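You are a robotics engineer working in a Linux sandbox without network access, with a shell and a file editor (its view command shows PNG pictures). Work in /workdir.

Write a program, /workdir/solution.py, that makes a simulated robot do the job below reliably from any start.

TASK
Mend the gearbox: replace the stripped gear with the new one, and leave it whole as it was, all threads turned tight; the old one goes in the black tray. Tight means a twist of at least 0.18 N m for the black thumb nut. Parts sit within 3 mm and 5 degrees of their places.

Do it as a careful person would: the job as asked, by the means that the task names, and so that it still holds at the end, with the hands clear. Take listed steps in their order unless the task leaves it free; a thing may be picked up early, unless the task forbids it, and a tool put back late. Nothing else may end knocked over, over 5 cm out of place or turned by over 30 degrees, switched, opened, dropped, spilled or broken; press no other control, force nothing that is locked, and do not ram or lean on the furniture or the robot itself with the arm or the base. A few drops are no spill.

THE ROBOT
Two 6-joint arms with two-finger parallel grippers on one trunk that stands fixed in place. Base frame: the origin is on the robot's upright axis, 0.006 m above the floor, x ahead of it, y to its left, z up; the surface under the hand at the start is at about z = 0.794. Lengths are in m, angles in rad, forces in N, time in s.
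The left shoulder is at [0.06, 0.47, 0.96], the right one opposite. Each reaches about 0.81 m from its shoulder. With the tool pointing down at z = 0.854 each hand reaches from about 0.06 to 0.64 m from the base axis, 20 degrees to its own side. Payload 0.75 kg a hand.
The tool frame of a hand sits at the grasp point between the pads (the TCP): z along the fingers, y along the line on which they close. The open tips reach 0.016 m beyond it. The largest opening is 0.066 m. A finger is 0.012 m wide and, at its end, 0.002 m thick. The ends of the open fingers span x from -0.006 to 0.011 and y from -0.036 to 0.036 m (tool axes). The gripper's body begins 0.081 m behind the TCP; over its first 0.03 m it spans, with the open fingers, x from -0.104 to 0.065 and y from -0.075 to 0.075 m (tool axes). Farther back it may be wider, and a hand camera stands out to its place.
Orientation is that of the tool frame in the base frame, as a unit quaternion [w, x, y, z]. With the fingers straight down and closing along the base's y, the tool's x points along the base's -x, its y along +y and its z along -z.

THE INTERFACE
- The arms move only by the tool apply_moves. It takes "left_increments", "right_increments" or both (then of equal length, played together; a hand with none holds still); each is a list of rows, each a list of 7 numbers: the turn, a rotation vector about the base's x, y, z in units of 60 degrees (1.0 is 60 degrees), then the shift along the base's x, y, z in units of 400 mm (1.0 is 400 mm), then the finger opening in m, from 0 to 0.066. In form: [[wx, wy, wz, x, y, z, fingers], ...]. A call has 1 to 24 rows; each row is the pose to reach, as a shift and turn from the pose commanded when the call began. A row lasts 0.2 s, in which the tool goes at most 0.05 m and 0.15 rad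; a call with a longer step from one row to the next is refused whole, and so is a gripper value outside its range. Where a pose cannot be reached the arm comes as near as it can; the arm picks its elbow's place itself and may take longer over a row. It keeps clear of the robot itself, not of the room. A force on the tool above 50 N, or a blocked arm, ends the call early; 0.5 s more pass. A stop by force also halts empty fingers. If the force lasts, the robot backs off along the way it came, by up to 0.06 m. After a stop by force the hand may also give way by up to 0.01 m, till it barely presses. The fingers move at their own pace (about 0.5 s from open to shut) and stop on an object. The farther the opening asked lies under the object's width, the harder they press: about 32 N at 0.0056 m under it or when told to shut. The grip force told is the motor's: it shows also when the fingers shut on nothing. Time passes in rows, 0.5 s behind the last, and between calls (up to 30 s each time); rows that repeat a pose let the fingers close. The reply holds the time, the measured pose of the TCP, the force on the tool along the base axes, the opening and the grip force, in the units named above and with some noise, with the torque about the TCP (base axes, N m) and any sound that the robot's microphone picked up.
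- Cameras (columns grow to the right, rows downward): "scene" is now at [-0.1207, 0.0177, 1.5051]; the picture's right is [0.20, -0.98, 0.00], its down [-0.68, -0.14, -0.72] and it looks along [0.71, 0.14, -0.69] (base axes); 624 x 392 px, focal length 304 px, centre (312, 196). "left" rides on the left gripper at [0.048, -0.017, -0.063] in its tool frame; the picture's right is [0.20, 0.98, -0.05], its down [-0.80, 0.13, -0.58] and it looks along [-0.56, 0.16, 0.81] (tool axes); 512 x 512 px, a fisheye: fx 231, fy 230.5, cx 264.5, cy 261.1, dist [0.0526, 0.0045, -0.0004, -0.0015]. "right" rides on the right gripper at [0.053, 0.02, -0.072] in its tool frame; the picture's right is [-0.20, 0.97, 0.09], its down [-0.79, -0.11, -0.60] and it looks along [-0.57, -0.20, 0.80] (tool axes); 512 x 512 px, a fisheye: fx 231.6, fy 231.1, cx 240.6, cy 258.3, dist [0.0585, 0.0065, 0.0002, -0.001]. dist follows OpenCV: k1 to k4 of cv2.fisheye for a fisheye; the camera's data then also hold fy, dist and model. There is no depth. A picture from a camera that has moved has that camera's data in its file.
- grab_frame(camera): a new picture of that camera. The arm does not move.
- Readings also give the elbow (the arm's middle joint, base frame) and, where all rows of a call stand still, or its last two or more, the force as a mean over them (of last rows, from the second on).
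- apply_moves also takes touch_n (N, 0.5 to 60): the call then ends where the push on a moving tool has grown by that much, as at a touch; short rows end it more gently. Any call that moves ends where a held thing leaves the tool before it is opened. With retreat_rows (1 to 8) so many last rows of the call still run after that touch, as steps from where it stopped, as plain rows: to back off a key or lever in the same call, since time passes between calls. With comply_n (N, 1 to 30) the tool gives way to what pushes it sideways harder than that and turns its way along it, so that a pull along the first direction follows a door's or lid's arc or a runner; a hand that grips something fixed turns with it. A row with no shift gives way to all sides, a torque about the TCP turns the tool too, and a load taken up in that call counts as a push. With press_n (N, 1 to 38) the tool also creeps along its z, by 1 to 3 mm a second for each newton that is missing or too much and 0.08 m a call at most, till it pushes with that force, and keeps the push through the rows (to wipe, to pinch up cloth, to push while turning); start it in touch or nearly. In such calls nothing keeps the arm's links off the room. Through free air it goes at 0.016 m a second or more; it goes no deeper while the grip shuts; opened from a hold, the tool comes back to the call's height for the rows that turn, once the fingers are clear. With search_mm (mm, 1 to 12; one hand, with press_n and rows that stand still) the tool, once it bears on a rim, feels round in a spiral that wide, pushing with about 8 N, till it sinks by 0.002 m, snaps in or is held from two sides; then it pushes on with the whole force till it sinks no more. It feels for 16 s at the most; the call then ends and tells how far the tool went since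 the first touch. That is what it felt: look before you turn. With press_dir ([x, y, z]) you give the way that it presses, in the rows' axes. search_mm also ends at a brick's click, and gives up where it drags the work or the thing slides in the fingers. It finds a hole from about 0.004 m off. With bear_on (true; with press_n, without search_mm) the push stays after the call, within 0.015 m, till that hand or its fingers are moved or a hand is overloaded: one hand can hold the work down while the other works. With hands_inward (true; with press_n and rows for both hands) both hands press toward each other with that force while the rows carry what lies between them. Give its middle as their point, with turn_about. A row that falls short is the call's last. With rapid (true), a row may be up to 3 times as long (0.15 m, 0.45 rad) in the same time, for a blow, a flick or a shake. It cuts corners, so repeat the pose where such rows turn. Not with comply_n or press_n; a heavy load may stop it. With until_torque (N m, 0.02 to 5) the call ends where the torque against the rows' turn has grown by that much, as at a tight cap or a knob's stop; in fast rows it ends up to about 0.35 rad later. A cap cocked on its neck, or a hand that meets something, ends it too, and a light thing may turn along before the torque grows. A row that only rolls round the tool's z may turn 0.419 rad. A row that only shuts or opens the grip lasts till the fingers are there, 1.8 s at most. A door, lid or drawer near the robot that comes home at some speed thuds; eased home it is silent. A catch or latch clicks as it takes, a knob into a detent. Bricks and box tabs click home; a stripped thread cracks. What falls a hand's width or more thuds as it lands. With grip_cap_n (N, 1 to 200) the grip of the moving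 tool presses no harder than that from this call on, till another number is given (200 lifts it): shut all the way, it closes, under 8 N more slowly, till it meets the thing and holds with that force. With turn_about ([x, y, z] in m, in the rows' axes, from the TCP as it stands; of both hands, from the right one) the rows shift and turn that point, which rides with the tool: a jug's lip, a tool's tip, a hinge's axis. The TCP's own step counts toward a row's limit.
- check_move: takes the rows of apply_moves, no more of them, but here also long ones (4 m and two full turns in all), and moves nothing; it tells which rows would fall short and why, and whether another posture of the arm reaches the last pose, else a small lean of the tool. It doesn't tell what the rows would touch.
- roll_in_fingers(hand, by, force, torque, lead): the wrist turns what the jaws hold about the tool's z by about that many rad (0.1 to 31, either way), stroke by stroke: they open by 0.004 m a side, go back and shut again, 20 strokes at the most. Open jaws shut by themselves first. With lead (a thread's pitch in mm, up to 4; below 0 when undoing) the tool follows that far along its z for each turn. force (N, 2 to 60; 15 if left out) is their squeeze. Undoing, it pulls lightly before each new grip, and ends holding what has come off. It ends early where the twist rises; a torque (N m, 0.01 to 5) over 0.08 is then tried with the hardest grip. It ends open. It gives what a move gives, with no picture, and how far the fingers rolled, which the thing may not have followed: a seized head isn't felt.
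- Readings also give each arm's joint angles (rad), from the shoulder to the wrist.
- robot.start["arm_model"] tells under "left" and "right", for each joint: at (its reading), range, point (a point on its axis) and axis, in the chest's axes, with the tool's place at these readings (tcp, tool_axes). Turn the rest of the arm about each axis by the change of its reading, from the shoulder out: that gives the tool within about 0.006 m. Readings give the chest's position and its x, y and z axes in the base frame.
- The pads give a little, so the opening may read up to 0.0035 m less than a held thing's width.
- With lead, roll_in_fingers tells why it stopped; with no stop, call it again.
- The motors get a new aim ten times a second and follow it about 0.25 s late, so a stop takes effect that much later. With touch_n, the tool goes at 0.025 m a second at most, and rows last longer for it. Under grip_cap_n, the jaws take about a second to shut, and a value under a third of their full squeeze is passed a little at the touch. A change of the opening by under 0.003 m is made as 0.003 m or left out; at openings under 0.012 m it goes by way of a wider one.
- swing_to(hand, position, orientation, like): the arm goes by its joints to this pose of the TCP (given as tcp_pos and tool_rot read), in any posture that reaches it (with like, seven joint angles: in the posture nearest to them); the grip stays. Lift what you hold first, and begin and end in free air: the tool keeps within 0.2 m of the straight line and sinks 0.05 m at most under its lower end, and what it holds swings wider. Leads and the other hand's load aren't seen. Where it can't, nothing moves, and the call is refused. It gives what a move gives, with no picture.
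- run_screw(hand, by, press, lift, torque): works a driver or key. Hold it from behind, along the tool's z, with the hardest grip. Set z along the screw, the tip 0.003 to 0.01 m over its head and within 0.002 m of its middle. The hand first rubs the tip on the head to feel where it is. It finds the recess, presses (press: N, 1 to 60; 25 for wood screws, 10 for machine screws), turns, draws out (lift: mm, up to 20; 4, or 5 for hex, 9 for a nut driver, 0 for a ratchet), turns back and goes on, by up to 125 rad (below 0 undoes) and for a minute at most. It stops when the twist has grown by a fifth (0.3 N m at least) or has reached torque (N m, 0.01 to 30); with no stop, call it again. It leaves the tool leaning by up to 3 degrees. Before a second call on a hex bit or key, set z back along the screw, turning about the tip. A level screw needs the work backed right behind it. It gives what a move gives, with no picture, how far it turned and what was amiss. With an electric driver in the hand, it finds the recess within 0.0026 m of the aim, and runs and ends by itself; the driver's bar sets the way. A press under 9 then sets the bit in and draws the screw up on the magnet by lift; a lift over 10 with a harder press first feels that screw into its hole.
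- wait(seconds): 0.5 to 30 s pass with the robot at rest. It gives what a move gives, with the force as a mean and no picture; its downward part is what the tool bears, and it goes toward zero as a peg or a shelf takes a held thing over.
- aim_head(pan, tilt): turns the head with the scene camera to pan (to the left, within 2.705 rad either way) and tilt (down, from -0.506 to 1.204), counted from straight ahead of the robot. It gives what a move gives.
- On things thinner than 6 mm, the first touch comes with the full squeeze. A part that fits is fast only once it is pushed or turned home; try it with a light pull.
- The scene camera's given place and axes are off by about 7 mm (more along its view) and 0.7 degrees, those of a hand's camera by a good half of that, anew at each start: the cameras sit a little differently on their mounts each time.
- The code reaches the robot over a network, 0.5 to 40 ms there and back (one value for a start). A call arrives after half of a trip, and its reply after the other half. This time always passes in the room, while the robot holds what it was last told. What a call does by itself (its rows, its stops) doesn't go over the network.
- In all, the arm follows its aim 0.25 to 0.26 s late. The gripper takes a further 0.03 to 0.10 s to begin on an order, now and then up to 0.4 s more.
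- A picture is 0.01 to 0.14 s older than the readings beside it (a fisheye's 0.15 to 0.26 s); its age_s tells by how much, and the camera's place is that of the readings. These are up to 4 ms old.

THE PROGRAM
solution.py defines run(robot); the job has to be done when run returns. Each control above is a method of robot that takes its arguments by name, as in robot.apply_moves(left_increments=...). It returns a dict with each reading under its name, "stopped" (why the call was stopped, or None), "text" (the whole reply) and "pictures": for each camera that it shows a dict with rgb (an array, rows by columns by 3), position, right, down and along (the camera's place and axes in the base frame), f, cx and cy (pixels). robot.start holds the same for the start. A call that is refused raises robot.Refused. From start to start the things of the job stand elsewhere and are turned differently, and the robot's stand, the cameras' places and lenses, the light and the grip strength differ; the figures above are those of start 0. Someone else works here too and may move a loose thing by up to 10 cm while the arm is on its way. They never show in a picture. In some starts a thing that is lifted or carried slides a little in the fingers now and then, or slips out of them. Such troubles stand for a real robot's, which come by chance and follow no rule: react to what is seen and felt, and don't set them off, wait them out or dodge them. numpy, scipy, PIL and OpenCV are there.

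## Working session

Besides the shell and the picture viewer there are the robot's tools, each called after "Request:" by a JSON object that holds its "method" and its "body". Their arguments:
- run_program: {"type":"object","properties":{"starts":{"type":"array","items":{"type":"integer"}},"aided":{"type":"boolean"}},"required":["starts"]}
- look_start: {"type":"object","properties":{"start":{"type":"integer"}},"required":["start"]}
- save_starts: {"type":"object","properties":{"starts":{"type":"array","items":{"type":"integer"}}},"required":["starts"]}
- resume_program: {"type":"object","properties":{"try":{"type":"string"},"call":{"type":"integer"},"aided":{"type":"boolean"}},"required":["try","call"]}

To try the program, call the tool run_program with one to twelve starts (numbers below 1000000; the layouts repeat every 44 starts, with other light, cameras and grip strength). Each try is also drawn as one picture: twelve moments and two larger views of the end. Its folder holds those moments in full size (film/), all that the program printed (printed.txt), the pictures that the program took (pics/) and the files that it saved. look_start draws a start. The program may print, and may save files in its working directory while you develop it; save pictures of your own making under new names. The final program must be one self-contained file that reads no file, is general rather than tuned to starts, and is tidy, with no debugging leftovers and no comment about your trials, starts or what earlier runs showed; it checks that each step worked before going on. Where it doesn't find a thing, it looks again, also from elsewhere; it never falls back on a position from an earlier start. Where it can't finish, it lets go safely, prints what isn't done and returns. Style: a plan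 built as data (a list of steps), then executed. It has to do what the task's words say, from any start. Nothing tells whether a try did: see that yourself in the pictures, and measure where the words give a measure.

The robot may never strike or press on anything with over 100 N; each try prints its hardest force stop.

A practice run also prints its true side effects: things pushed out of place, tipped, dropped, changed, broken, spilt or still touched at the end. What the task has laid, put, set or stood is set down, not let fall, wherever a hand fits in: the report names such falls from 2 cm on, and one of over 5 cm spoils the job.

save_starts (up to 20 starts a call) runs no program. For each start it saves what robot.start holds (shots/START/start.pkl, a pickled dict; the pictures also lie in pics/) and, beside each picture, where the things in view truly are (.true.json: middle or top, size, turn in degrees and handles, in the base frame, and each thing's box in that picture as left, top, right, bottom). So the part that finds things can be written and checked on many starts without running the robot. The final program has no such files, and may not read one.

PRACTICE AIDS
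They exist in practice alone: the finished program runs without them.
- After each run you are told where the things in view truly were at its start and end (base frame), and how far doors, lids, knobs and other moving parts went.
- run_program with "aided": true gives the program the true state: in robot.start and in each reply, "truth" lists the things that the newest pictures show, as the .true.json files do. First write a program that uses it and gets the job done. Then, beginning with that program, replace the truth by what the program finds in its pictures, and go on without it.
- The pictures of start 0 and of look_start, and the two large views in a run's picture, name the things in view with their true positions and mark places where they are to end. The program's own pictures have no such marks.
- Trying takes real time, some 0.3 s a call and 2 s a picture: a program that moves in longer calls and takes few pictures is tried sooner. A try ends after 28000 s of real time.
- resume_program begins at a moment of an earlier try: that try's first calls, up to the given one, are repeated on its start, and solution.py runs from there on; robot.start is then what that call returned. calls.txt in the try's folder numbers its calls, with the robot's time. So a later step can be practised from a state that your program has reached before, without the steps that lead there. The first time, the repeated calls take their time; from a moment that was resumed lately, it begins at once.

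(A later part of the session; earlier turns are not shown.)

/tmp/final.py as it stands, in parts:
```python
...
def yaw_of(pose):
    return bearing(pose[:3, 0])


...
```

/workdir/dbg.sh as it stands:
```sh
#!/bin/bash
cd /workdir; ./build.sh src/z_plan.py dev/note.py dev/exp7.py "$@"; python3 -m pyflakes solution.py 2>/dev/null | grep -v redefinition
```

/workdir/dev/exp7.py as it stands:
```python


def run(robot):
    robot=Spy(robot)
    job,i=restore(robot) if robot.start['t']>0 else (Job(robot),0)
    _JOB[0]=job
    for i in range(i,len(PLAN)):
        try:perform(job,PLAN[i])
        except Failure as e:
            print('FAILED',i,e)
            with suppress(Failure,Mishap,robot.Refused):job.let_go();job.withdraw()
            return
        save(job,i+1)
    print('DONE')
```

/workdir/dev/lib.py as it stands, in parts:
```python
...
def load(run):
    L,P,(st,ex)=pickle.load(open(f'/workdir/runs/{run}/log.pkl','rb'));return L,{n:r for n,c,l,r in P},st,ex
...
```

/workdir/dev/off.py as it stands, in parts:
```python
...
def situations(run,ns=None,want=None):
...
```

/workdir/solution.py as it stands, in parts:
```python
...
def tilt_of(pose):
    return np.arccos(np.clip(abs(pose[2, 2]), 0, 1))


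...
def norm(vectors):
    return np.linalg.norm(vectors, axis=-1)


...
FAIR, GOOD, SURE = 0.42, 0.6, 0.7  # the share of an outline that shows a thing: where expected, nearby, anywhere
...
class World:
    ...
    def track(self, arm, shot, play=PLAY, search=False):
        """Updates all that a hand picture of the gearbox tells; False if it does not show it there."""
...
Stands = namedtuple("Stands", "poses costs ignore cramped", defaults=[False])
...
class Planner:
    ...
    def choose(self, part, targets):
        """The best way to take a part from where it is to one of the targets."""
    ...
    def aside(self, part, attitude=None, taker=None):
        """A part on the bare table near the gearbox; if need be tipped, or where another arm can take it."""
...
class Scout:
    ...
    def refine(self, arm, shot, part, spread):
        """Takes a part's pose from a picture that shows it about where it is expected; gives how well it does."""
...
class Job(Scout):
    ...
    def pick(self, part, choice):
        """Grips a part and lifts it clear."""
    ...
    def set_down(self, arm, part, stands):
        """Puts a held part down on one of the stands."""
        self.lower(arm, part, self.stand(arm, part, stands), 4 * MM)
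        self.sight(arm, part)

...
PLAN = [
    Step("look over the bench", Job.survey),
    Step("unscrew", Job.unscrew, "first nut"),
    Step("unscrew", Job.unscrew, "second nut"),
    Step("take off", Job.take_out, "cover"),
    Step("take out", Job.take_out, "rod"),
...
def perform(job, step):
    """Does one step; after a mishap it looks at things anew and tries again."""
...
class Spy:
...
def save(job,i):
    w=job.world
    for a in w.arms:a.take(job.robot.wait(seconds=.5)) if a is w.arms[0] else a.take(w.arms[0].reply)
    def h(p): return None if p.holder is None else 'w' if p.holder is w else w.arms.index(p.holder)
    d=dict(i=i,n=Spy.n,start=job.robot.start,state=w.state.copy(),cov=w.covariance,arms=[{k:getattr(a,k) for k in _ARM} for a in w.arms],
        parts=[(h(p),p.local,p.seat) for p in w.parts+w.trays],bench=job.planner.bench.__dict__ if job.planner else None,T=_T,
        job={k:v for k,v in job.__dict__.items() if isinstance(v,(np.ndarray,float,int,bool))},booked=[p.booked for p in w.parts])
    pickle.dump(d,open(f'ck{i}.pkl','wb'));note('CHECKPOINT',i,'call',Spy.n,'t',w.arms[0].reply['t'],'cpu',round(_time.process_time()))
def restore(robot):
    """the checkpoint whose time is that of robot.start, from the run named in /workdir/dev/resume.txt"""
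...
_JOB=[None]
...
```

Request:
{"method": "run_program", "body": {"starts": [232,235,236,237,238,239,240,241,242,243,244,245], "aided": false}}

```text
start 232: the program ran to its end; ended at 1553 s after 1379 calls; force stops 0; side effects: none; picture: runs/044_start232/film.png
truly, at the start (base frame, m): gearbox middle [0.473, 0.083, 0.822], turned -49.0 degrees; blue gear middle [0.451, 0.118, 0.815], turned -49.0 degrees; new gear middle [0.498, -0.103, 0.804], turned 156.0 degrees; green gear middle [0.49, 0.072, 0.83], turned -49.0 degrees; orange pusher rod middle [0.504, 0.031, 0.834], turned -49.0 degrees; red gearbox cover middle [0.473, 0.083, 0.843], turned -49.0 degrees; black thumb nut middle [0.413, 0.121, 0.855], turned 145.0 degrees; black thumb nut middle [0.53, 0.047, 0.854], turned -169.0 degrees; stripped gear middle [0.471, 0.095, 0.823], turned -49.0 degrees; black tray top [0.402, 0.301, 0.794], turned -89.0 degrees; black tray middle [0.402, 0.301, 0.802], turned -89.0 degrees; white spares tray middle [0.514, -0.097, 0.795], turned -90.0 degrees; gearbox leaflet middle [0.409, 0.595, 0.923], turned -86.0 degrees; yellow pack main plug middle [0.691, 0.445, 0.798], turned 78.0 degrees; charge current dial middle [0.755, 0.287, 0.825], turned to 211.7 degrees (shut 0.0, open 250.0)
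truly, at the end (base frame, m): gearbox middle [0.464, 0.099, 0.822], turned -51.0 degrees; blue gear middle [0.444, 0.135, 0.815], turned -52.0 degrees; new gear middle [0.463, 0.111, 0.823], turned 151.0 degrees; green gear middle [0.482, 0.088, 0.83], turned -42.0 degrees; orange pusher rod middle [0.493, 0.047, 0.834], turned -54.0 degrees; red gearbox cover middle [0.464, 0.099, 0.843], turned -51.0 degrees; black thumb nut middle [0.406, 0.139, 0.854], turned -56.0 degrees; black thumb nut middle [0.521, 0.061, 0.854], turned 65.0 degrees; stripped gear middle [0.412, 0.297, 0.804], turned -84.0 degrees; black tray top [0.402, 0.301, 0.794], turned -89.0 degrees; gearbox leaflet middle [0.409, 0.595, 0.923], turned -86.0 degrees; black tray middle [0.402, 0.301, 0.802], turned -89.0 degrees
truly, parts that move: charge current dial turns from 0 (shut) to 250 (open) degrees: 211.7 at the start, 211.7 to 211.7 on the way, 211.7 at the end; magazine follower slides from 0 (shut) to 62 (open) mm: -0 at the start, -0 to -0 on the way, -0 at the end; charger start button slides from 0 (shut) to 2 (open) mm: -0 at the start, -0 to -0 on the way, -0 at the end; upper feed lip turns from 0 (shut) to 10 (open) degrees: -0 at the start, -0 to -0 on the way, -0 at the end; left flywheel turns from 0 (shut) to 360 (open) degrees: 0 at the start, 0 to 0 on the way, 0 at the end; right flywheel turns from 0 (shut) to 360 (open) degrees: 0 at the start, 0 to 0 on the way, 0 at the end; rev button slides from 0 (shut) to 2 (open) mm: -0 at the start, -0 to -0 on the way, -0 at the end
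take out the rod: the rod is not where it was
screw on the second nut: stopped in row 15 (left hand): the held thing left the tool; the commanded pose is now the measured one
DONE

start 235: the program ran to its end; ended at 1318 s after 1134 calls; force stops 0; side effects: none; picture: runs/044_start235/film.png
truly, at the start (base frame, m): gearbox middle [0.359, 0.032, 0.832], turned -69.0 degrees; blue gear middle [0.351, 0.072, 0.825], turned -69.0 degrees; new gear middle [0.34, 0.236, 0.814], turned -127.0 degrees; green gear middle [0.372, 0.016, 0.839], turned -69.0 degrees; orange pusher rod middle [0.371, -0.027, 0.843], turned -69.0 degrees; red gearbox cover middle [0.359, 0.032, 0.853], turned -69.0 degrees; black thumb nut middle [0.317, 0.088, 0.864], turned 47.0 degrees; black thumb nut middle [0.401, -0.02, 0.864], turned -94.0 degrees; stripped gear middle [0.361, 0.044, 0.832], turned -69.0 degrees; black tray top [0.353, -0.181, 0.804], turned -122.0 degrees; white spares tray middle [0.331, 0.257, 0.805], turned -100.0 degrees; black tray middle [0.353, -0.181, 0.812], turned -122.0 degrees; gearbox leaflet middle [0.402, 0.545, 0.933], turned -94.0 degrees; yellow pack main plug middle [0.64, 0.323, 0.807], turned 67.0 degrees; charge current dial middle [0.676, 0.156, 0.835], turned to 178.4 degrees (shut 0.0, open 250.0); balance charger middle [0.694, 0.154, 0.817], turned -97.0 degrees
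truly, at the end (base frame, m): gearbox middle [0.357, 0.033, 0.832], turned -69.0 degrees; blue gear middle [0.349, 0.072, 0.825], turned -69.0 degrees; new gear middle [0.359, 0.045, 0.832], turned -34.0 degrees; green gear middle [0.37, 0.017, 0.839], turned -68.0 degrees; orange pusher rod middle [0.368, -0.026, 0.843], turned -71.0 degrees; red gearbox cover middle [0.357, 0.033, 0.853], turned -70.0 degrees; black thumb nut middle [0.315, 0.089, 0.863], turned -177.0 degrees; black thumb nut middle [0.398, -0.02, 0.863], turned 51.0 degrees; stripped gear middle [0.35, -0.179, 0.814], turned 42.0 degrees; black tray top [0.353, -0.181, 0.804], turned -122.0 degrees; gearbox leaflet middle [0.402, 0.545, 0.933], turned -94.0 degrees; white spares tray middle [0.33, 0.257, 0.805], turned -100.0 degrees
truly, parts that move: charge current dial turns from 0 (shut) to 250 (open) degrees: 178.4 at the start, 178.4 to 178.4 on the way, 178.4 at the end; charger start button slides from 0 (shut) to 2 (open) mm: -0 at the start, -0 to -0 on the way, -0 at the end; upper feed lip turns from 0 (shut) to 10 (open) degrees: -0 at the start, -0 to -0 on the way, -0 at the end; left flywheel turns from 0 (shut) to 360 (open) degrees: 0 at the start, 0 to 0 on the way, 0 at the end; magazine follower slides from 0 (shut) to 71 (open) mm: -0 at the start, -0 to -0 on the way, -0 at the end; rev button slides from 0 (shut) to 2 (open) mm: -0 at the start, -0 to -0 on the way, -0 at the end; battery type switch slides from 0 (shut) to 6 (open) mm: 0 at the start, 0 to 0 on the way, 0 at the end; right flywheel turns from 0 (shut) to 360 (open) degrees: 0 at the start, 0 to 0 on the way, 0 at the end
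DONE

start 236: the program ran to its end; ended at 1554 s after 1376 calls; force stops 0; side effects: none; picture: runs/044_start236/film.png
truly, at the start (base frame, m): gearbox middle [0.428, 0.103, 0.828], turned -67.0 degrees; blue gear middle [0.418, 0.143, 0.821], turned -67.0 degrees; new gear middle [0.365, 0.303, 0.809], turned 139.0 degrees; green gear middle [0.442, 0.087, 0.836], turned -67.0 degrees; orange pusher rod middle [0.442, 0.044, 0.839], turned -67.0 degrees; red gearbox cover middle [0.428, 0.103, 0.849], turned -67.0 degrees; black thumb nut middle [0.382, 0.158, 0.859], turned -67.0 degrees; black thumb nut middle [0.473, 0.051, 0.86], turned 51.0 degrees; stripped gear middle [0.43, 0.115, 0.828], turned -67.0 degrees; black tray top [0.407, -0.102, 0.8], turned -120.0 degrees; black tray middle [0.407, -0.102, 0.807], turned -120.0 degrees; white spares tray middle [0.374, 0.301, 0.801], turned -111.0 degrees; dart magazine middle [0.689, -0.041, 0.809], turned -97.0 degrees; left flywheel middle [0.664, -0.294, 0.844], turned to 0.0 degrees (shut 0.0, open 360.0); right flywheel middle [0.663, -0.334, 0.844], turned to 0.0 degrees (shut 0.0, open 360.0)
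truly, at the end (base frame, m): gearbox middle [0.414, 0.111, 0.828], turned -65.0 degrees; blue gear middle [0.402, 0.15, 0.821], turned -61.0 degrees; new gear middle [0.415, 0.123, 0.828], turned 90.0 degrees; green gear middle [0.428, 0.096, 0.836], turned -171.0 degrees; orange pusher rod middle [0.43, 0.052, 0.839], turned -65.0 degrees; red gearbox cover middle [0.414, 0.111, 0.849], turned -65.0 degrees; black thumb nut middle [0.366, 0.164, 0.859], turned -43.0 degrees; black thumb nut middle [0.46, 0.061, 0.859], turned 104.0 degrees; stripped gear middle [0.404, -0.105, 0.809], turned -31.0 degrees; black tray top [0.407, -0.102, 0.8], turned -120.0 degrees; gearbox leaflet middle [0.428, 0.62, 0.928], turned -94.0 degrees; white spares tray middle [0.382, 0.302, 0.801], turned -112.0 degrees
truly, parts that move: left flywheel turns from 0 (shut) to 360 (open) degrees: 0 at the start, 0 to 0 on the way, 0 at the end; right flywheel turns from 0 (shut) to 360 (open) degrees: 0 at the start, 0 to 0 on the way, 0 at the end; upper feed lip turns from 0 (shut) to 10 (open) degrees: -0 at the start, -0 to -0 on the way, -0 at the end; charge current dial turns from 0 (shut) to 250 (open) degrees: 226.3 at the start, 226.3 to 226.3 on the way, 226.3 at the end; magazine follower slides from 0 (shut) to 63 (open) mm: -0 at the start, -0 to -0 on the way, -0 at the end; rev button slides from 0 (shut) to 2 (open) mm: -0 at the start, -0 to -0 on the way, -0 at the end; charger start button slides from 0 (shut) to 2 (open) mm: -0 at the start, -0 to -0 on the way, -0 at the end; battery type switch slides from 0 (shut) to 6 (open) mm: 0 at the start, 0 to 0 on the way, 0 at the end
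DONE

start 237: the program ran to its end; ended at 1291 s after 1153 calls; force stops 0; side effects: none; picture: runs/044_start237/film.png
truly, at the start (base frame, m): gearbox middle [0.396, 0.167, 0.831], turned -116.0 degrees; blue gear middle [0.417, 0.197, 0.825], turned -116.0 degrees; new gear middle [0.462, 0.318, 0.816], turned -36.0 degrees; green gear middle [0.394, 0.15, 0.838], turned -116.0 degrees; orange pusher rod middle [0.366, 0.124, 0.842], turned -116.0 degrees; red gearbox cover middle [0.396, 0.167, 0.85], turned -116.0 degrees; black thumb nut middle [0.406, 0.229, 0.859], turned -116.0 degrees; black thumb nut middle [0.388, 0.109, 0.859], turned 19.0 degrees; stripped gear middle [0.405, 0.173, 0.832], turned -116.0 degrees; black tray top [0.394, -0.008, 0.808], turned -85.0 degrees; black tray middle [0.394, -0.008, 0.815], turned -85.0 degrees; white spares tray middle [0.441, 0.337, 0.808], turned -89.0 degrees; gearbox leaflet middle [0.41, 0.643, 0.936], turned -87.0 degrees; yellow pack main plug middle [0.662, 0.468, 0.811], turned 74.0 degrees; marker pen middle [0.573, 0.647, 0.815], turned -75.0 degrees; charge current dial middle [0.716, 0.306, 0.839], turned to 189.8 degrees (shut 0.0, open 250.0)
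truly, at the end (base frame, m): gearbox middle [0.393, 0.168, 0.831], turned -117.0 degrees; blue gear middle [0.414, 0.197, 0.825], turned -117.0 degrees; new gear middle [0.402, 0.174, 0.832], turned -3.0 degrees; green gear middle [0.39, 0.151, 0.838], turned -115.0 degrees; orange pusher rod middle [0.361, 0.127, 0.842], turned -117.0 degrees; red gearbox cover middle [0.392, 0.169, 0.85], turned -117.0 degrees; black thumb nut middle [0.404, 0.23, 0.859], turned 141.0 degrees; black thumb nut middle [0.383, 0.11, 0.859], turned 134.0 degrees; stripped gear middle [0.395, -0.008, 0.816], turned 145.0 degrees; black tray top [0.394, -0.008, 0.808], turned -85.0 degrees; gearbox leaflet middle [0.41, 0.643, 0.936], turned -87.0 degrees; white spares tray middle [0.441, 0.337, 0.809], turned -89.0 degrees
truly, parts that move: charge current dial turns from 0 (shut) to 250 (open) degrees: 189.8 at the start, 189.8 to 189.8 on the way, 189.8 at the end; magazine follower slides from 0 (shut) to 68 (open) mm: -0 at the start, -0 to -0 on the way, -0 at the end; upper feed lip turns from 0 (shut) to 10 (open) degrees: -0 at the start, -0 to -0 on the way, -0 at the end; charger start button slides from 0 (shut) to 2 (open) mm: -0 at the start, -0 to -0 on the way, -0 at the end; left flywheel turns from 0 (shut) to 360 (open) degrees: 0 at the start, 0 to 0 on the way, 0 at the end; battery type switch slides from 0 (shut) to 6 (open) mm: 0 at the start, 0 to 0 on the way, 0 at the end; right flywheel turns from 0 (shut) to 360 (open) degrees: 0 at the start, 0 to 0 on the way, 0 at the end
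DONE

start 238: the program ran to its end; ended at 1640 s after 1350 calls; force stops 0; side effects: none; picture: runs/044_start238/film.png
truly, at the start (base frame, m): gearbox middle [0.389, 0.004, 0.831], turned -98.0 degrees; blue gear middle [0.401, 0.043, 0.824], turned -98.0 degrees; new gear middle [0.375, 0.187, 0.813], turned -148.0 degrees; green gear middle [0.393, -0.015, 0.838], turned -98.0 degrees; orange pusher rod middle [0.371, -0.052, 0.842], turned -98.0 degrees; red gearbox cover middle [0.389, 0.004, 0.852], turned -98.0 degrees; black thumb nut middle [0.379, 0.074, 0.862], turned -98.0 degrees; black thumb nut middle [0.4, -0.061, 0.862], turned -98.0 degrees; stripped gear middle [0.397, 0.014, 0.831], turned -98.0 degrees; black tray top [0.423, -0.179, 0.803], turned -97.0 degrees; white spares tray middle [0.373, 0.17, 0.804], turned -82.0 degrees; black tray middle [0.423, -0.179, 0.811], turned -97.0 degrees; gearbox leaflet middle [0.366, 0.487, 0.932], turned -91.0 degrees; charge current dial middle [0.684, 0.146, 0.834], turned to 228.4 degrees (shut 0.0, open 250.0); yellow pack main plug middle [0.633, 0.309, 0.807], turned 73.0 degrees; dart magazine middle [0.668, -0.153, 0.814], turned -93.0 degrees
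truly, at the end (base frame, m): gearbox middle [0.381, -0.001, 0.831], turned -105.0 degrees; blue gear middle [0.398, 0.036, 0.824], turned -104.0 degrees; new gear middle [0.39, 0.007, 0.831], turned 21.0 degrees; green gear middle [0.383, -0.021, 0.838], turned 153.0 degrees; orange pusher rod middle [0.357, -0.056, 0.842], turned -105.0 degrees; red gearbox cover middle [0.381, -0.001, 0.852], turned -104.0 degrees; black thumb nut middle [0.379, 0.069, 0.862], turned -122.0 degrees; black thumb nut middle [0.385, -0.067, 0.862], turned -89.0 degrees; stripped gear middle [0.419, -0.179, 0.813], turned -82.0 degrees; black tray top [0.423, -0.179, 0.803], turned -97.0 degrees; gearbox leaflet middle [0.366, 0.487, 0.932], turned -91.0 degrees
truly, parts that move: charge current dial turns from 0 (shut) to 250 (open) degrees: 228.4 at the start, 228.4 to 228.4 on the way, 228.4 at the end; charger start button slides from 0 (shut) to 2 (open) mm: -0 at the start, -0 to -0 on the way, -0 at the end; upper feed lip turns from 0 (shut) to 10 (open) degrees: -0 at the start, -0 to -0 on the way, -0 at the end; left flywheel turns from 0 (shut) to 360 (open) degrees: 0 at the start, 0 to 0 on the way, 0 at the end; right flywheel turns from 0 (shut) to 360 (open) degrees: 0 at the start, 0 to 0 on the way, 0 at the end; magazine follower slides from 0 (shut) to 68 (open) mm: -0 at the start, -0 to -0 on the way, -0 at the end; rev button slides from 0 (shut) to 2 (open) mm: -0 at the start, -0 to -0 on the way, -0 at the end
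put back the cover: the cover is not where it was
put back the cover: stopped in row 4 (right hand): the held thing left the tool; the commanded pose is now the measured one
DONE

start 239: the program ran to its end; ended at 1597 s after 1417 calls; force stops 0; side effects: none; picture: runs/044_start239/film.png
truly, at the start (base frame, m): gearbox middle [0.362, 0.044, 0.824], turned -83.0 degrees; blue gear middle [0.363, 0.081, 0.818], turned -83.0 degrees; new gear middle [0.363, 0.231, 0.808], turned -98.0 degrees; green gear middle [0.369, 0.028, 0.831], turned -83.0 degrees; orange pusher rod middle [0.359, -0.01, 0.835], turned -83.0 degrees; red gearbox cover middle [0.362, 0.044, 0.843], turned -83.0 degrees; black thumb nut middle [0.336, 0.103, 0.854], turned -131.0 degrees; black thumb nut middle [0.386, -0.011, 0.852], turned -83.0 degrees; stripped gear middle [0.366, 0.054, 0.825], turned -83.0 degrees; black tray top [0.357, -0.145, 0.8], turned -128.0 degrees; white spares tray middle [0.364, 0.217, 0.801], turned -90.0 degrees; black tray middle [0.357, -0.145, 0.807], turned -128.0 degrees; charge current dial middle [0.657, 0.16, 0.831], turned to 128.2 degrees (shut 0.0, open 250.0); yellow pack main plug middle [0.618, 0.326, 0.803], turned 69.0 degrees; gearbox leaflet middle [0.378, 0.518, 0.928], turned -89.0 degrees; balance charger middle [0.676, 0.158, 0.813], turned -95.0 degrees
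truly, at the end (base frame, m): gearbox middle [0.348, 0.046, 0.824], turned -84.0 degrees; blue gear middle [0.35, 0.082, 0.818], turned -83.0 degrees; new gear middle [0.353, 0.056, 0.825], turned 58.0 degrees; green gear middle [0.356, 0.029, 0.831], turned -114.0 degrees; orange pusher rod middle [0.345, -0.01, 0.835], turned -84.0 degrees; red gearbox cover middle [0.349, 0.046, 0.843], turned -84.0 degrees; black thumb nut middle [0.324, 0.105, 0.852], turned 1.0 degrees; black thumb nut middle [0.373, -0.01, 0.852], turned 69.0 degrees; stripped gear middle [0.353, -0.146, 0.808], turned -112.0 degrees; black tray top [0.357, -0.145, 0.8], turned -128.0 degrees; gearbox leaflet middle [0.378, 0.518, 0.928], turned -89.0 degrees
truly, parts that move: charge current dial turns from 0 (shut) to 250 (open) degrees: 128.2 at the start, 128.2 to 128.2 on the way, 128.2 at the end; upper feed lip turns from 0 (shut) to 10 (open) degrees: -0 at the start, -0 to -0 on the way, -0 at the end; left flywheel turns from 0 (shut) to 360 (open) degrees: 0 at the start, 0 to 0 on the way, 0 at the end; charger start button slides from 0 (shut) to 2 (open) mm: -0 at the start, -0 to -0 on the way, -0 at the end; magazine follower slides from 0 (shut) to 69 (open) mm: -0 at the start, -0 to -0 on the way, -0 at the end; rev button slides from 0 (shut) to 2 (open) mm: -0 at the start, -0 to -0 on the way, -0 at the end; right flywheel turns from 0 (shut) to 360 (open) degrees: 0 at the start, 0 to 0 on the way, 0 at the end
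put back the cover: stopped in row 2 (right hand): the held thing left the tool; the commanded pose is now the measured one
put back the cover: stopped in row 1 (right hand): the held thing left the tool; the commanded pose is now the measured one
DONE

start 240: the program ran to its end; ended at 1277 s after 1101 calls; force stops 0; side effects: none; picture: runs/044_start240/film.png
truly, at the start (base frame, m): gearbox middle [0.416, -0.011, 0.835], turned -122.0 degrees; blue gear middle [0.441, 0.019, 0.828], turned -122.0 degrees; new gear middle [0.461, 0.185, 0.818], turned 71.0 degrees; green gear middle [0.411, -0.03, 0.843], turned -122.0 degrees; orange pusher rod middle [0.378, -0.054, 0.846], turned -122.0 degrees; red gearbox cover middle [0.416, -0.011, 0.855], turned -122.0 degrees; black thumb nut middle [0.433, 0.055, 0.866], turned -95.0 degrees; black thumb nut middle [0.4, -0.073, 0.865], turned -122.0 degrees; stripped gear middle [0.426, -0.006, 0.835], turned -122.0 degrees; black tray top [0.447, -0.233, 0.809], turned -115.0 degrees; white spares tray middle [0.438, 0.192, 0.809], turned -95.0 degrees; black tray middle [0.447, -0.233, 0.816], turned -115.0 degrees; gearbox leaflet middle [0.476, 0.519, 0.937], turned -92.0 degrees; yellow pack main plug middle [0.711, 0.267, 0.812], turned 66.0 degrees; charge current dial middle [0.742, 0.099, 0.84], turned to 219.6 degrees (shut 0.0, open 250.0); dart magazine middle [0.691, -0.195, 0.819], turned -100.0 degrees
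truly, at the end (base frame, m): gearbox middle [0.409, -0.012, 0.835], turned -121.0 degrees; blue gear middle [0.435, 0.018, 0.828], turned -117.0 degrees; new gear middle [0.42, -0.007, 0.835], turned 64.0 degrees; green gear middle [0.406, -0.031, 0.843], turned -123.0 degrees; orange pusher rod middle [0.372, -0.057, 0.846], turned -120.0 degrees; red gearbox cover middle [0.41, -0.013, 0.855], turned -121.0 degrees; black thumb nut middle [0.426, 0.054, 0.865], turned 63.0 degrees; black thumb nut middle [0.395, -0.075, 0.865], turned -13.0 degrees; stripped gear middle [0.443, -0.235, 0.818], turned -144.0 degrees; black tray top [0.447, -0.233, 0.809], turned -115.0 degrees; gearbox leaflet middle [0.476, 0.519, 0.937], turned -92.0 degrees
truly, parts that move: charge current dial turns from 0 (shut) to 250 (open) degrees: 219.6 at the start, 219.6 to 219.6 on the way, 219.6 at the end; charger start button slides from 0 (shut) to 2 (open) mm: -0 at the start, -0 to -0 on the way, -0 at the end; magazine follower slides from 0 (shut) to 71 (open) mm: -0 at the start, -0 to -0 on the way, -0 at the end; upper feed lip turns from 0 (shut) to 10 (open) degrees: -0 at the start, -0 to -0 on the way, -0 at the end; left flywheel turns from 0 (shut) to 360 (open) degrees: 0 at the start, 0 to 0 on the way, 0 at the end; rev button slides from 0 (shut) to 2 (open) mm: -0 at the start, -0 to -0 on the way, -0 at the end; right flywheel turns from 0 (shut) to 360 (open) degrees: 0 at the start, 0 to 0 on the way, 0 at the end; battery type switch slides from 0 (shut) to 6 (open) mm: 0 at the start, 0 to 0 on the way, 0 at the end
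DONE

start 241: the program ran to its end; ended at 1328 s after 1148 calls; force stops 0; side effects: none; picture: runs/044_start241/film.png
truly, at the start (base frame, m): gearbox middle [0.374, 0.091, 0.82], turned -106.0 degrees; blue gear middle [0.39, 0.125, 0.813], turned -106.0 degrees; new gear middle [0.457, -0.097, 0.803], turned 78.0 degrees; green gear middle [0.375, 0.072, 0.827], turned -106.0 degrees; orange pusher rod middle [0.351, 0.041, 0.83], turned -106.0 degrees; red gearbox cover middle [0.374, 0.091, 0.839], turned -106.0 degrees; black thumb nut middle [0.373, 0.156, 0.85], turned -175.0 degrees; black thumb nut middle [0.376, 0.03, 0.849], turned 24.0 degrees; stripped gear middle [0.382, 0.098, 0.82], turned -106.0 degrees; black tray top [0.41, 0.282, 0.795], turned -18.0 degrees; black tray middle [0.41, 0.282, 0.803], turned -18.0 degrees; white spares tray middle [0.459, -0.081, 0.796], turned -81.0 degrees; gearbox leaflet middle [0.42, 0.596, 0.924], turned -87.0 degrees; yellow pack main plug middle [0.663, 0.431, 0.798], turned 73.0 degrees; charge current dial middle [0.714, 0.269, 0.826], turned to 34.9 degrees (shut 0.0, open 250.0); yellow pack black wire middle [0.716, 0.406, 0.799]
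truly, at the end (base frame, m): gearbox middle [0.369, 0.085, 0.82], turned -103.0 degrees; blue gear middle [0.383, 0.12, 0.813], turned -102.0 degrees; new gear middle [0.377, 0.093, 0.82], turned 98.0 degrees; green gear middle [0.371, 0.067, 0.827], turned -72.0 degrees; orange pusher rod middle [0.349, 0.035, 0.83], turned -102.0 degrees; red gearbox cover middle [0.369, 0.085, 0.839], turned -103.0 degrees; black thumb nut middle [0.365, 0.15, 0.848], turned -33.0 degrees; black thumb nut middle [0.374, 0.024, 0.848], turned 84.0 degrees; stripped gear middle [0.406, 0.283, 0.804], turned -75.0 degrees; black tray top [0.41, 0.282, 0.795], turned -18.0 degrees; gearbox leaflet middle [0.42, 0.596, 0.924], turned -87.0 degrees; black tray middle [0.41, 0.282, 0.803], turned -18.0 degrees
truly, parts that move: charge current dial turns from 0 (shut) to 250 (open) degrees: 34.9 at the start, 34.9 to 34.9 on the way, 34.9 at the end; upper feed lip turns from 0 (shut) to 10 (open) degrees: -0 at the start, -0 to -0 on the way, -0 at the end; charger start button slides from 0 (shut) to 2 (open) mm: -0 at the start, -0 to -0 on the way, -0 at the end; left flywheel turns from 0 (shut) to 360 (open) degrees: 0 at the start, 0 to 0 on the way, 0 at the end; right flywheel turns from 0 (shut) to 360 (open) degrees: 0 at the start, 0 to 0 on the way, 0 at the end; rev button slides from 0 (shut) to 2 (open) mm: -0 at the start, -0 to -0 on the way, -0 at the end; magazine follower slides from 0 (shut) to 68 (open) mm: -0 at the start, -0 to -0 on the way, -0 at the end
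DONE

start 242: the program ran to its end; ended at 1293 s after 1141 calls; force stops 0; side effects: none; picture: runs/044_start242/film.png
truly, at the start (base frame, m): gearbox middle [0.44, 0.049, 0.825], turned -83.0 degrees; blue gear middle [0.442, 0.085, 0.819], turned -83.0 degrees; new gear middle [0.461, -0.141, 0.81], turned 157.0 degrees; green gear middle [0.448, 0.033, 0.832], turned -83.0 degrees; orange pusher rod middle [0.438, -0.003, 0.835], turned -83.0 degrees; red gearbox cover middle [0.44, 0.049, 0.844], turned -83.0 degrees; black thumb nut middle [0.416, 0.106, 0.852], turned -83.0 degrees; black thumb nut middle [0.465, -0.004, 0.853], turned -45.0 degrees; stripped gear middle [0.445, 0.059, 0.825], turned -83.0 degrees; black tray top [0.387, 0.27, 0.801], turned -79.0 degrees; black tray middle [0.387, 0.27, 0.809], turned -79.0 degrees; white spares tray middle [0.458, -0.158, 0.802], turned -75.0 degrees
truly, at the end (base frame, m): gearbox middle [0.43, 0.062, 0.825], turned -82.0 degrees; blue gear middle [0.431, 0.099, 0.819], turned -82.0 degrees; new gear middle [0.434, 0.072, 0.825], turned -165.0 degrees; green gear middle [0.437, 0.046, 0.832], turned -83.0 degrees; orange pusher rod middle [0.428, 0.009, 0.835], turned -82.0 degrees; red gearbox cover middle [0.43, 0.062, 0.844], turned -83.0 degrees; black thumb nut middle [0.404, 0.119, 0.852], turned 159.0 degrees; black thumb nut middle [0.455, 0.009, 0.852], turned 89.0 degrees; stripped gear middle [0.385, 0.271, 0.81], turned -63.0 degrees; black tray top [0.387, 0.27, 0.801], turned -79.0 degrees; gearbox leaflet middle [0.438, 0.631, 0.93], turned -95.0 degrees; black tray middle [0.387, 0.27, 0.809], turned -79.0 degrees
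truly, parts that move: upper feed lip turns from 0 (shut) to 10 (open) degrees: -0 at the start, -0 to -0 on the way, -0 at the end; charge current dial turns from 0 (shut) to 250 (open) degrees: 50 at the start, 50 to 50 on the way, 50 at the end; magazine follower slides from 0 (shut) to 69 (open) mm: -0 at the start, -0 to -0 on the way, -0 at the end; charger start button slides from 0 (shut) to 2 (open) mm: -0 at the start, -0 to -0 on the way, -0 at the end; left flywheel turns from 0 (shut) to 360 (open) degrees: 0 at the start, 0 to 0 on the way, 0 at the end; rev button slides from 0 (shut) to 2 (open) mm: -0 at the start, -0 to -0 on the way, -0 at the end; battery type switch slides from 0 (shut) to 6 (open) mm: 0 at the start, 0 to 0 on the way, 0 at the end; right flywheel turns from 0 (shut) to 360 (open) degrees: 0 at the start, 0 to 0 on the way, 0 at the end
DONE

start 243: the program ran to its end; ended at 1453 s after 1274 calls; force stops 0; side effects: none; picture: runs/044_start243/film.png
truly, at the start (base frame, m): gearbox middle [0.397, 0.023, 0.839], turned -84.0 degrees; blue gear middle [0.399, 0.062, 0.832], turned -84.0 degrees; new gear middle [0.365, 0.211, 0.822], turned 7.0 degrees; green gear middle [0.405, 0.006, 0.846], turned -84.0 degrees; orange pusher rod middle [0.393, -0.033, 0.849], turned -84.0 degrees; red gearbox cover middle [0.397, 0.023, 0.858], turned -84.0 degrees; black thumb nut middle [0.372, 0.085, 0.869], turned -117.0 degrees; black thumb nut middle [0.422, -0.035, 0.87], turned -150.0 degrees; stripped gear middle [0.402, 0.034, 0.839], turned -84.0 degrees; black tray top [0.441, -0.152, 0.813], turned -96.0 degrees; black tray middle [0.441, -0.152, 0.82], turned -96.0 degrees; white spares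 tray middle [0.372, 0.203, 0.814], turned -106.0 degrees; gearbox leaflet middle [0.43, 0.528, 0.942], turned -95.0 degrees; yellow pack main plug middle [0.678, 0.313, 0.816], turned 69.0 degrees; charge current dial middle [0.718, 0.147, 0.844], turned to 109.7 degrees (shut 0.0, open 250.0); dart magazine middle [0.683, -0.15, 0.823], turned -97.0 degrees
truly, at the end (base frame, m): gearbox middle [0.388, 0.021, 0.839], turned -83.0 degrees; blue gear middle [0.389, 0.06, 0.832], turned -83.0 degrees; new gear middle [0.393, 0.031, 0.839], turned 93.0 degrees; green gear middle [0.396, 0.004, 0.846], turned -98.0 degrees; orange pusher rod middle [0.385, -0.035, 0.849], turned -84.0 degrees; red gearbox cover middle [0.388, 0.021, 0.858], turned -83.0 degrees; black thumb nut middle [0.361, 0.082, 0.868], turned 2.0 degrees; black thumb nut middle [0.414, -0.036, 0.868], turned 49.0 degrees; stripped gear middle [0.438, -0.154, 0.822], turned -128.0 degrees; black tray top [0.441, -0.152, 0.813], turned -96.0 degrees; gearbox leaflet middle [0.43, 0.528, 0.942], turned -95.0 degrees; white spares tray middle [0.372, 0.203, 0.814], turned -106.0 degrees
truly, parts that move: charge current dial turns from 0 (shut) to 250 (open) degrees: 109.7 at the start, 109.7 to 109.7 on the way, 109.7 at the end; magazine follower slides from 0 (shut) to 69 (open) mm: -0 at the start, -0 to -0 on the way, -0 at the end; upper feed lip turns from 0 (shut) to 10 (open) degrees: -0 at the start, -0 to -0 on the way, -0 at the end; left flywheel turns from 0 (shut) to 360 (open) degrees: 0 at the start, 0 to 0 on the way, 0 at the end; rev button slides from 0 (shut) to 2 (open) mm: -0 at the start, -0 to -0 on the way, -0 at the end; right flywheel turns from 0 (shut) to 360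 (open) degrees: 0 at the start, 0 to 0 on the way, 0 at the end; charger start button slides from 0 (shut) to 2 (open) mm: -0 at the start, -0 to -0 on the way, -0 at the end
DONE

start 244: the program ran to its end; ended at 1598 s after 1382 calls; force stops 0; side effects: none; picture: runs/044_start244/film.png
truly, at the start (base frame, m): gearbox middle [0.428, 0.012, 0.83], turned -74.0 degrees; blue gear middle [0.423, 0.048, 0.823], turned -74.0 degrees; new gear middle [0.439, 0.168, 0.814], turned -48.0 degrees; orange pusher rod middle [0.434, -0.042, 0.84], turned -74.0 degrees; red gearbox cover middle [0.428, 0.012, 0.849], turned -74.0 degrees; black thumb nut middle [0.393, 0.066, 0.858], turned 70.0 degrees; black thumb nut middle [0.462, -0.038, 0.858], turned -74.0 degrees; stripped gear middle [0.431, 0.023, 0.83], turned -74.0 degrees; black tray top [0.415, -0.208, 0.805], turned -71.0 degrees; white spares tray middle [0.453, 0.182, 0.806], turned -103.0 degrees; black tray middle [0.415, -0.208, 0.813], turned -71.0 degrees; gearbox leaflet middle [0.467, 0.466, 0.934], turned -96.0 degrees
truly, at the end (base frame, m): gearbox middle [0.419, -0.011, 0.83], turned -74.0 degrees; blue gear middle [0.414, 0.026, 0.823], turned -73.0 degrees; new gear middle [0.422, 0.0, 0.83], turned 101.0 degrees; green gear middle [0.429, -0.026, 0.837], turned -61.0 degrees; orange pusher rod middle [0.425, -0.064, 0.84], turned -74.0 degrees; red gearbox cover middle [0.419, -0.011, 0.849], turned -74.0 degrees; black thumb nut middle [0.384, 0.043, 0.858], turned 14.0 degrees; black thumb nut middle [0.452, -0.061, 0.858], turned -145.0 degrees; stripped gear middle [0.411, -0.211, 0.814], turned 39.0 degrees; black tray top [0.414, -0.208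, 0.805], turned -71.0 degrees; gearbox leaflet middle [0.467, 0.466, 0.934], turned -96.0 degrees
truly, parts that move: charge current dial turns from 0 (shut) to 250 (open) degrees: 191.3 at the start, 191.3 to 191.3 on the way, 191.3 at the end; charger start button slides from 0 (shut) to 2 (open) mm: -0 at the start, -0 to -0 on the way, -0 at the end; left flywheel turns from 0 (shut) to 360 (open) degrees: 0 at the start, 0 to 0 on the way, 0 at the end; upper feed lip turns from 0 (shut) to 10 (open) degrees: -0 at the start, -0 to -0 on the way, -0 at the end; right flywheel turns from 0 (shut) to 360 (open) degrees: 0 at the start, 0 to 0 on the way, 0 at the end; rev button slides from 0 (shut) to 2 (open) mm: -0 at the start, -0 to -0 on the way, -0 at the end; magazine follower slides from 0 (shut) to 64 (open) mm: -0 at the start, -0 to -0 on the way, -0 at the end
DONE

start 245: the program ran to its end; ended at 1208 s after 1069 calls; force stops 0; side effects: none; picture: runs/044_start245/film.png
truly, at the start (base frame, m): gearbox middle [0.366, 0.103, 0.838], turned -64.0 degrees; blue gear middle [0.354, 0.14, 0.831], turned -64.0 degrees; new gear middle [0.446, -0.102, 0.821], turned -173.0 degrees; green gear middle [0.379, 0.089, 0.845], turned -64.0 degrees; orange pusher rod middle [0.382, 0.048, 0.849], turned -64.0 degrees; red gearbox cover middle [0.366, 0.103, 0.858], turned -64.0 degrees; black thumb nut middle [0.32, 0.153, 0.868], turned 39.0 degrees; black thumb nut middle [0.41, 0.056, 0.868], turned -99.0 degrees; stripped gear middle [0.367, 0.114, 0.838], turned -64.0 degrees; black tray top [0.347, 0.284, 0.812], turned -118.0 degrees; black tray middle [0.347, 0.284, 0.819], turned -118.0 degrees; white spares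 tray middle [0.446, -0.122, 0.812], turned -93.0 degrees; charge current dial middle [0.674, 0.284, 0.843], turned to 50.0 degrees (shut 0.0, open 250.0); dart magazine middle [0.671, -0.015, 0.821], turned -91.0 degrees; yellow pack main plug middle [0.617, 0.444, 0.815], turned 75.0 degrees
truly, at the end (base frame, m): gearbox middle [0.357, 0.11, 0.838], turned -66.0 degrees; blue gear middle [0.347, 0.148, 0.831], turned -66.0 degrees; new gear middle [0.359, 0.122, 0.838], turned -134.0 degrees; green gear middle [0.37, 0.096, 0.845], turned -64.0 degrees; orange pusher rod middle [0.371, 0.055, 0.849], turned -65.0 degrees; red gearbox cover middle [0.358, 0.11, 0.858], turned -66.0 degrees; black thumb nut middle [0.313, 0.162, 0.868], turned 122.0 degrees; black thumb nut middle [0.4, 0.062, 0.868], turned 24.0 degrees; stripped gear middle [0.34, 0.288, 0.821], turned -25.0 degrees; black tray top [0.347, 0.284, 0.812], turned -118.0 degrees; gearbox leaflet middle [0.352, 0.669, 0.94], turned -86.0 degrees; black tray middle [0.347, 0.284, 0.819], turned -118.0 degrees
truly, parts that move: charge current dial turns from 0 (shut) to 250 (open) degrees: 50 at the start, 50 to 50 on the way, 50 at the end; magazine follower slides from 0 (shut) to 65 (open) mm: -0 at the start, -0 to -0 on the way, -0 at the end; upper feed lip turns from 0 (shut) to 10 (open) degrees: -0 at the start, -0 to -0 on the way, -0 at the end; charger start button slides from 0 (shut) to 2 (open) mm: -0 at the start, -0 to -0 on the way, -0 at the end; left flywheel turns from 0 (shut) to 360 (open) degrees: 0 at the start, 0 to 0 on the way, 0 at the end; right flywheel turns from 0 (shut) to 360 (open) degrees: 0 at the start, 0 to 0 on the way, 0 at the end; rev button slides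 from 0 (shut) to 2 (open) mm: -0 at the start, -0 to -0 on the way, -0 at the end
DONE
```

```bash
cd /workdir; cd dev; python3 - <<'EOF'
from lib import *
T={232:-1,235:-.2,236:.5,237:-.4,238:1.2,239:2,240:.9,241:-1.1,242:1,243:0,244:-1,245:-.5}
for s,t in T.items():
    d=f'/workdir/runs/044_start{s}';l=pickle.load(open(d+'/ck17.pkl','rb'))['parts'][3][1]
    tw=[x for x in open(d+'/log.txt') if '] twist' in x]
    print(s,'true',t,'est',np.round((l[:2,3]*1e3-(55.5,-9.6)),1),round(np.degrees(yaw_of(l)),1))
print(tw[-2:])
EOF
grep CHECKPOINT ../runs/044_start232/log.txt | sed -n 12,13p;  grep CHECKPOINT ../runs/044_start242/log.txt | sed -n 12,13p; grep -n 'note("twist' ../src/j_skills.py
```

```text
232 true -1 est [-1.2  0.3] -2.5
235 true -0.2 est [-0.  -0.3] -0.6
236 true 0.5 est [-0.1 -0.4] -0.8
237 true -0.4 est [-1.1  0.1] 0.0
238 true 1.2 est [0.2 0.7] -0.5
239 true 2 est [1.2 0. ] -0.3
240 true 0.9 est [-0.5  1.2] -1.0
241 true -1.1 est [-1.  1.] 0.1
242 true 1 est [ 0.2 -0.5] 1.0
243 true 0 est [-0.7  0. ] -0.4
244 true -1 est [ 0.1 -0.9] -0.5
245 true -0.5 est [-1.3 -0.2] 0.3
['[1010] twist 2.0 0.22 0.25 0.23 0.29 0.28 0.34 0.34 0.38 0.4 0.37\n', '[1049] twist 1.0 0.21 0.15 0.14 0.1 0.26 0.33 0.3 0.33 0.25 0.24 0.2 0.18 0.32\n']
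[705] CHECKPOINT 12 call 705 t 871.2 cpu 61
[904] CHECKPOINT 13 call 904 t 1081.4 cpu 69
[618] CHECKPOINT 12 call 618 t 764.8 cpu 43
[839] CHECKPOINT 13 call 839 t 981.6 cpu 51
460:        note("twist", self.weight, *twists, stood)
```

```bash
cd /workdir/dev; cat > e_rod0.py <<'EOF'
from off import *
from multiprocessing import Pool
def one(run):
    ck=pickle.load(open(f'/workdir/runs/{run}/ck1.pkl','rb'));out=[]
    for n,job,arm,shot,T,st in situations(run,range(ck['n']),want=lambda j,a,st:'calibrate' in st and 'seek_box' not in st):
        w=job.world
        if w.track(arm,shot) and job.refine(arm,shot,w.rod,w.rod.slack)>GOOD: out.append(w.rod.local[:2,3]*1e3)
    o=np.array(out);return np.r_[np.median(o,0),o[[3,-1],0].mean()]
runs=[d.split('/')[-1] for d in sorted(glob.glob('/workdir/runs/04[14]_*'))]
R=np.array(Pool(2).map(one,runs));print(R.T.round(1),R.mean(0),R.std(0))
EOF
timeout 500 python3 e_rod0.py; cd ..; for r in runs/044_*; do echo -n "${r: -3}: "; awk '/CHECKPOINT 13/{printf "| "} /\] twist/{printf "%s ",$NF}' $r/log.txt; echo; done
cat > dev/exp20.py <<'EOF'


def run(robot):
    robot=Spy(robot);job,i=restore(robot);_JOB[0]=job;w=job.world;pl=job.planner
    for nut,far in zip(w.nuts,(0.64,0.66)):
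        st=pl.aside(nut);span=np.min([norm((st.poses[:,:3,3]-a.shoulder)[:,:2]) for a in w.arms],0)
        st=Stands(st.poses,st.costs+3000*abs(span-far),st.ignore);c=pl.choose(nut,st)
        print('far',c.cost,c.target[:3,3]*1e3,tilt_of(c.grip));job.pick(nut,c._replace(cost=0));job.set_down(c.arm,nut,st)
    for i in range(i,len(PLAN)):
        perform(job,PLAN[i]);save(job,i+1)
    print('DONE')
EOF
echo "044_start232 12" > dev/resume.txt; ./dbg.sh dev/exp20.py; tail -3 solution.py
```

```text
[[55.3 55.3 55.1 55.1 55.3 55.3 55.1 55.4 55.2 55.2 55.3 55.3 55.3 55.2 55.3 55.1 55.2 55.1 55.2 55.3 55.2 55.3 55.3 55.4]
 [-9.4 -9.5 -9.5 -9.6 -9.7 -9.4 -9.5 -9.4 -9.7 -9.4 -9.5 -9.6 -9.4 -9.5 -9.7 -9.5 -9.6 -9.6 -9.6 -9.4 -9.4 -9.6 -9.6 -9.3]
 [55.4 55.3 55.3 55.2 55.4 55.3 55.  55.5 55.2 55.5 55.3 55.5 55.2 55.3 55.2 54.9 55.2 55.5 55.2 55.2 55.3 55.4 55.1 55.2]] [55.25 -9.53 55.28] [0.09 0.11 0.14]
232: 0.37 0.37 | 0.36 0.42 
235: 0.41 0.39 | 0.37 0.43 
236: 0.38 0.45 | 0.0367 0.38 0.42 
237: 0.23 0.36 | 0.36 0.36 
238: 0.37 0.44 | 0.36 0.42 
239: 0.37 0.38 | 0.18 0.18 0.04 0.34 0.39 
240: 0.38 0.45 | 0.37 0.4 
241: 0.37 0.37 | 0.4 0.42 
242: 0.35 0.36 | 0.32 0.36 
243: 0.33 0.38 | 0.34 0.37 
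244: 0.03 0.36 0.28 | 0.35 0.35 
245: 0.24 0.31 | 0.37 0.32 
    for i in range(i,len(PLAN)):
        perform(job,PLAN[i]);save(job,i+1)
    print('DONE')
```

Request:
{"method": "resume_program", "body": {"try": "044_start232", "call": 705, "aided": false}}

```text
start 232: the program ran to its end; ended at 1695 s after 737 calls; force stops 0; side effects: none; picture: runs/045_start232/film.png
truly, at the start (base frame, m): gearbox middle [0.473, 0.083, 0.822], turned -49.0 degrees; blue gear middle [0.451, 0.118, 0.815], turned -49.0 degrees; new gear middle [0.498, -0.103, 0.804], turned 156.0 degrees; green gear middle [0.49, 0.072, 0.83], turned -49.0 degrees; orange pusher rod middle [0.504, 0.031, 0.834], turned -49.0 degrees; red gearbox cover middle [0.473, 0.083, 0.843], turned -49.0 degrees; black thumb nut middle [0.413, 0.121, 0.855], turned 145.0 degrees; black thumb nut middle [0.53, 0.047, 0.854], turned -169.0 degrees; stripped gear middle [0.471, 0.095, 0.823], turned -49.0 degrees; black tray top [0.402, 0.301, 0.794], turned -89.0 degrees; black tray middle [0.402, 0.301, 0.802], turned -89.0 degrees; white spares tray middle [0.514, -0.097, 0.795], turned -90.0 degrees; gearbox leaflet middle [0.409, 0.595, 0.923], turned -86.0 degrees; yellow pack main plug middle [0.691, 0.445, 0.798], turned 78.0 degrees; charge current dial middle [0.755, 0.287, 0.825], turned to 211.7 degrees (shut 0.0, open 250.0)
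truly, at the end (base frame, m): gearbox middle [0.463, 0.098, 0.822], turned -51.0 degrees; blue gear middle [0.442, 0.134, 0.815], turned -53.0 degrees; new gear middle [0.461, 0.11, 0.823], turned 151.0 degrees; green gear middle [0.48, 0.087, 0.83], turned -41.0 degrees; orange pusher rod middle [0.493, 0.045, 0.834], turned -52.0 degrees; red gearbox cover middle [0.463, 0.098, 0.843], turned -51.0 degrees; black thumb nut middle [0.404, 0.138, 0.854], turned 3.0 degrees; black thumb nut middle [0.519, 0.061, 0.854], turned 82.0 degrees; stripped gear middle [0.412, 0.297, 0.804], turned -84.0 degrees; black tray top [0.402, 0.301, 0.794], turned -89.0 degrees; gearbox leaflet middle [0.409, 0.595, 0.923], turned -86.0 degrees; black tray middle [0.402, 0.301, 0.802], turned -89.0 degrees
truly, parts that move: charge current dial turns from 0 (shut) to 250 (open) degrees: 211.7 at the start, 211.7 to 211.7 on the way, 211.7 at the end; left flywheel turns from 0 (shut) to 360 (open) degrees: 0 at the start, 0 to 0 on the way, 0 at the end; right flywheel turns from 0 (shut) to 360 (open) degrees: 0 at the start, 0 to 0 on the way, 0 at the end; charger start button slides from 0 (shut) to 2 (open) mm: -0 at the start, -0 to -0 on the way, -0 at the end; upper feed lip turns from 0 (shut) to 10 (open) degrees: -0 at the start, -0 to -0 on the way, -0 at the end; magazine follower slides from 0 (shut) to 62 (open) mm: -0 at the start, -0 to -0 on the way, -0 at the end
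far 17.109087576364367 [568.3  80.1 789.8] 0.3000000000000001
far 33.214988038487725 [530.    5.  789.3] 0.4999999999999999
screw on the second nut: the second nut is not where it was
DONE
```

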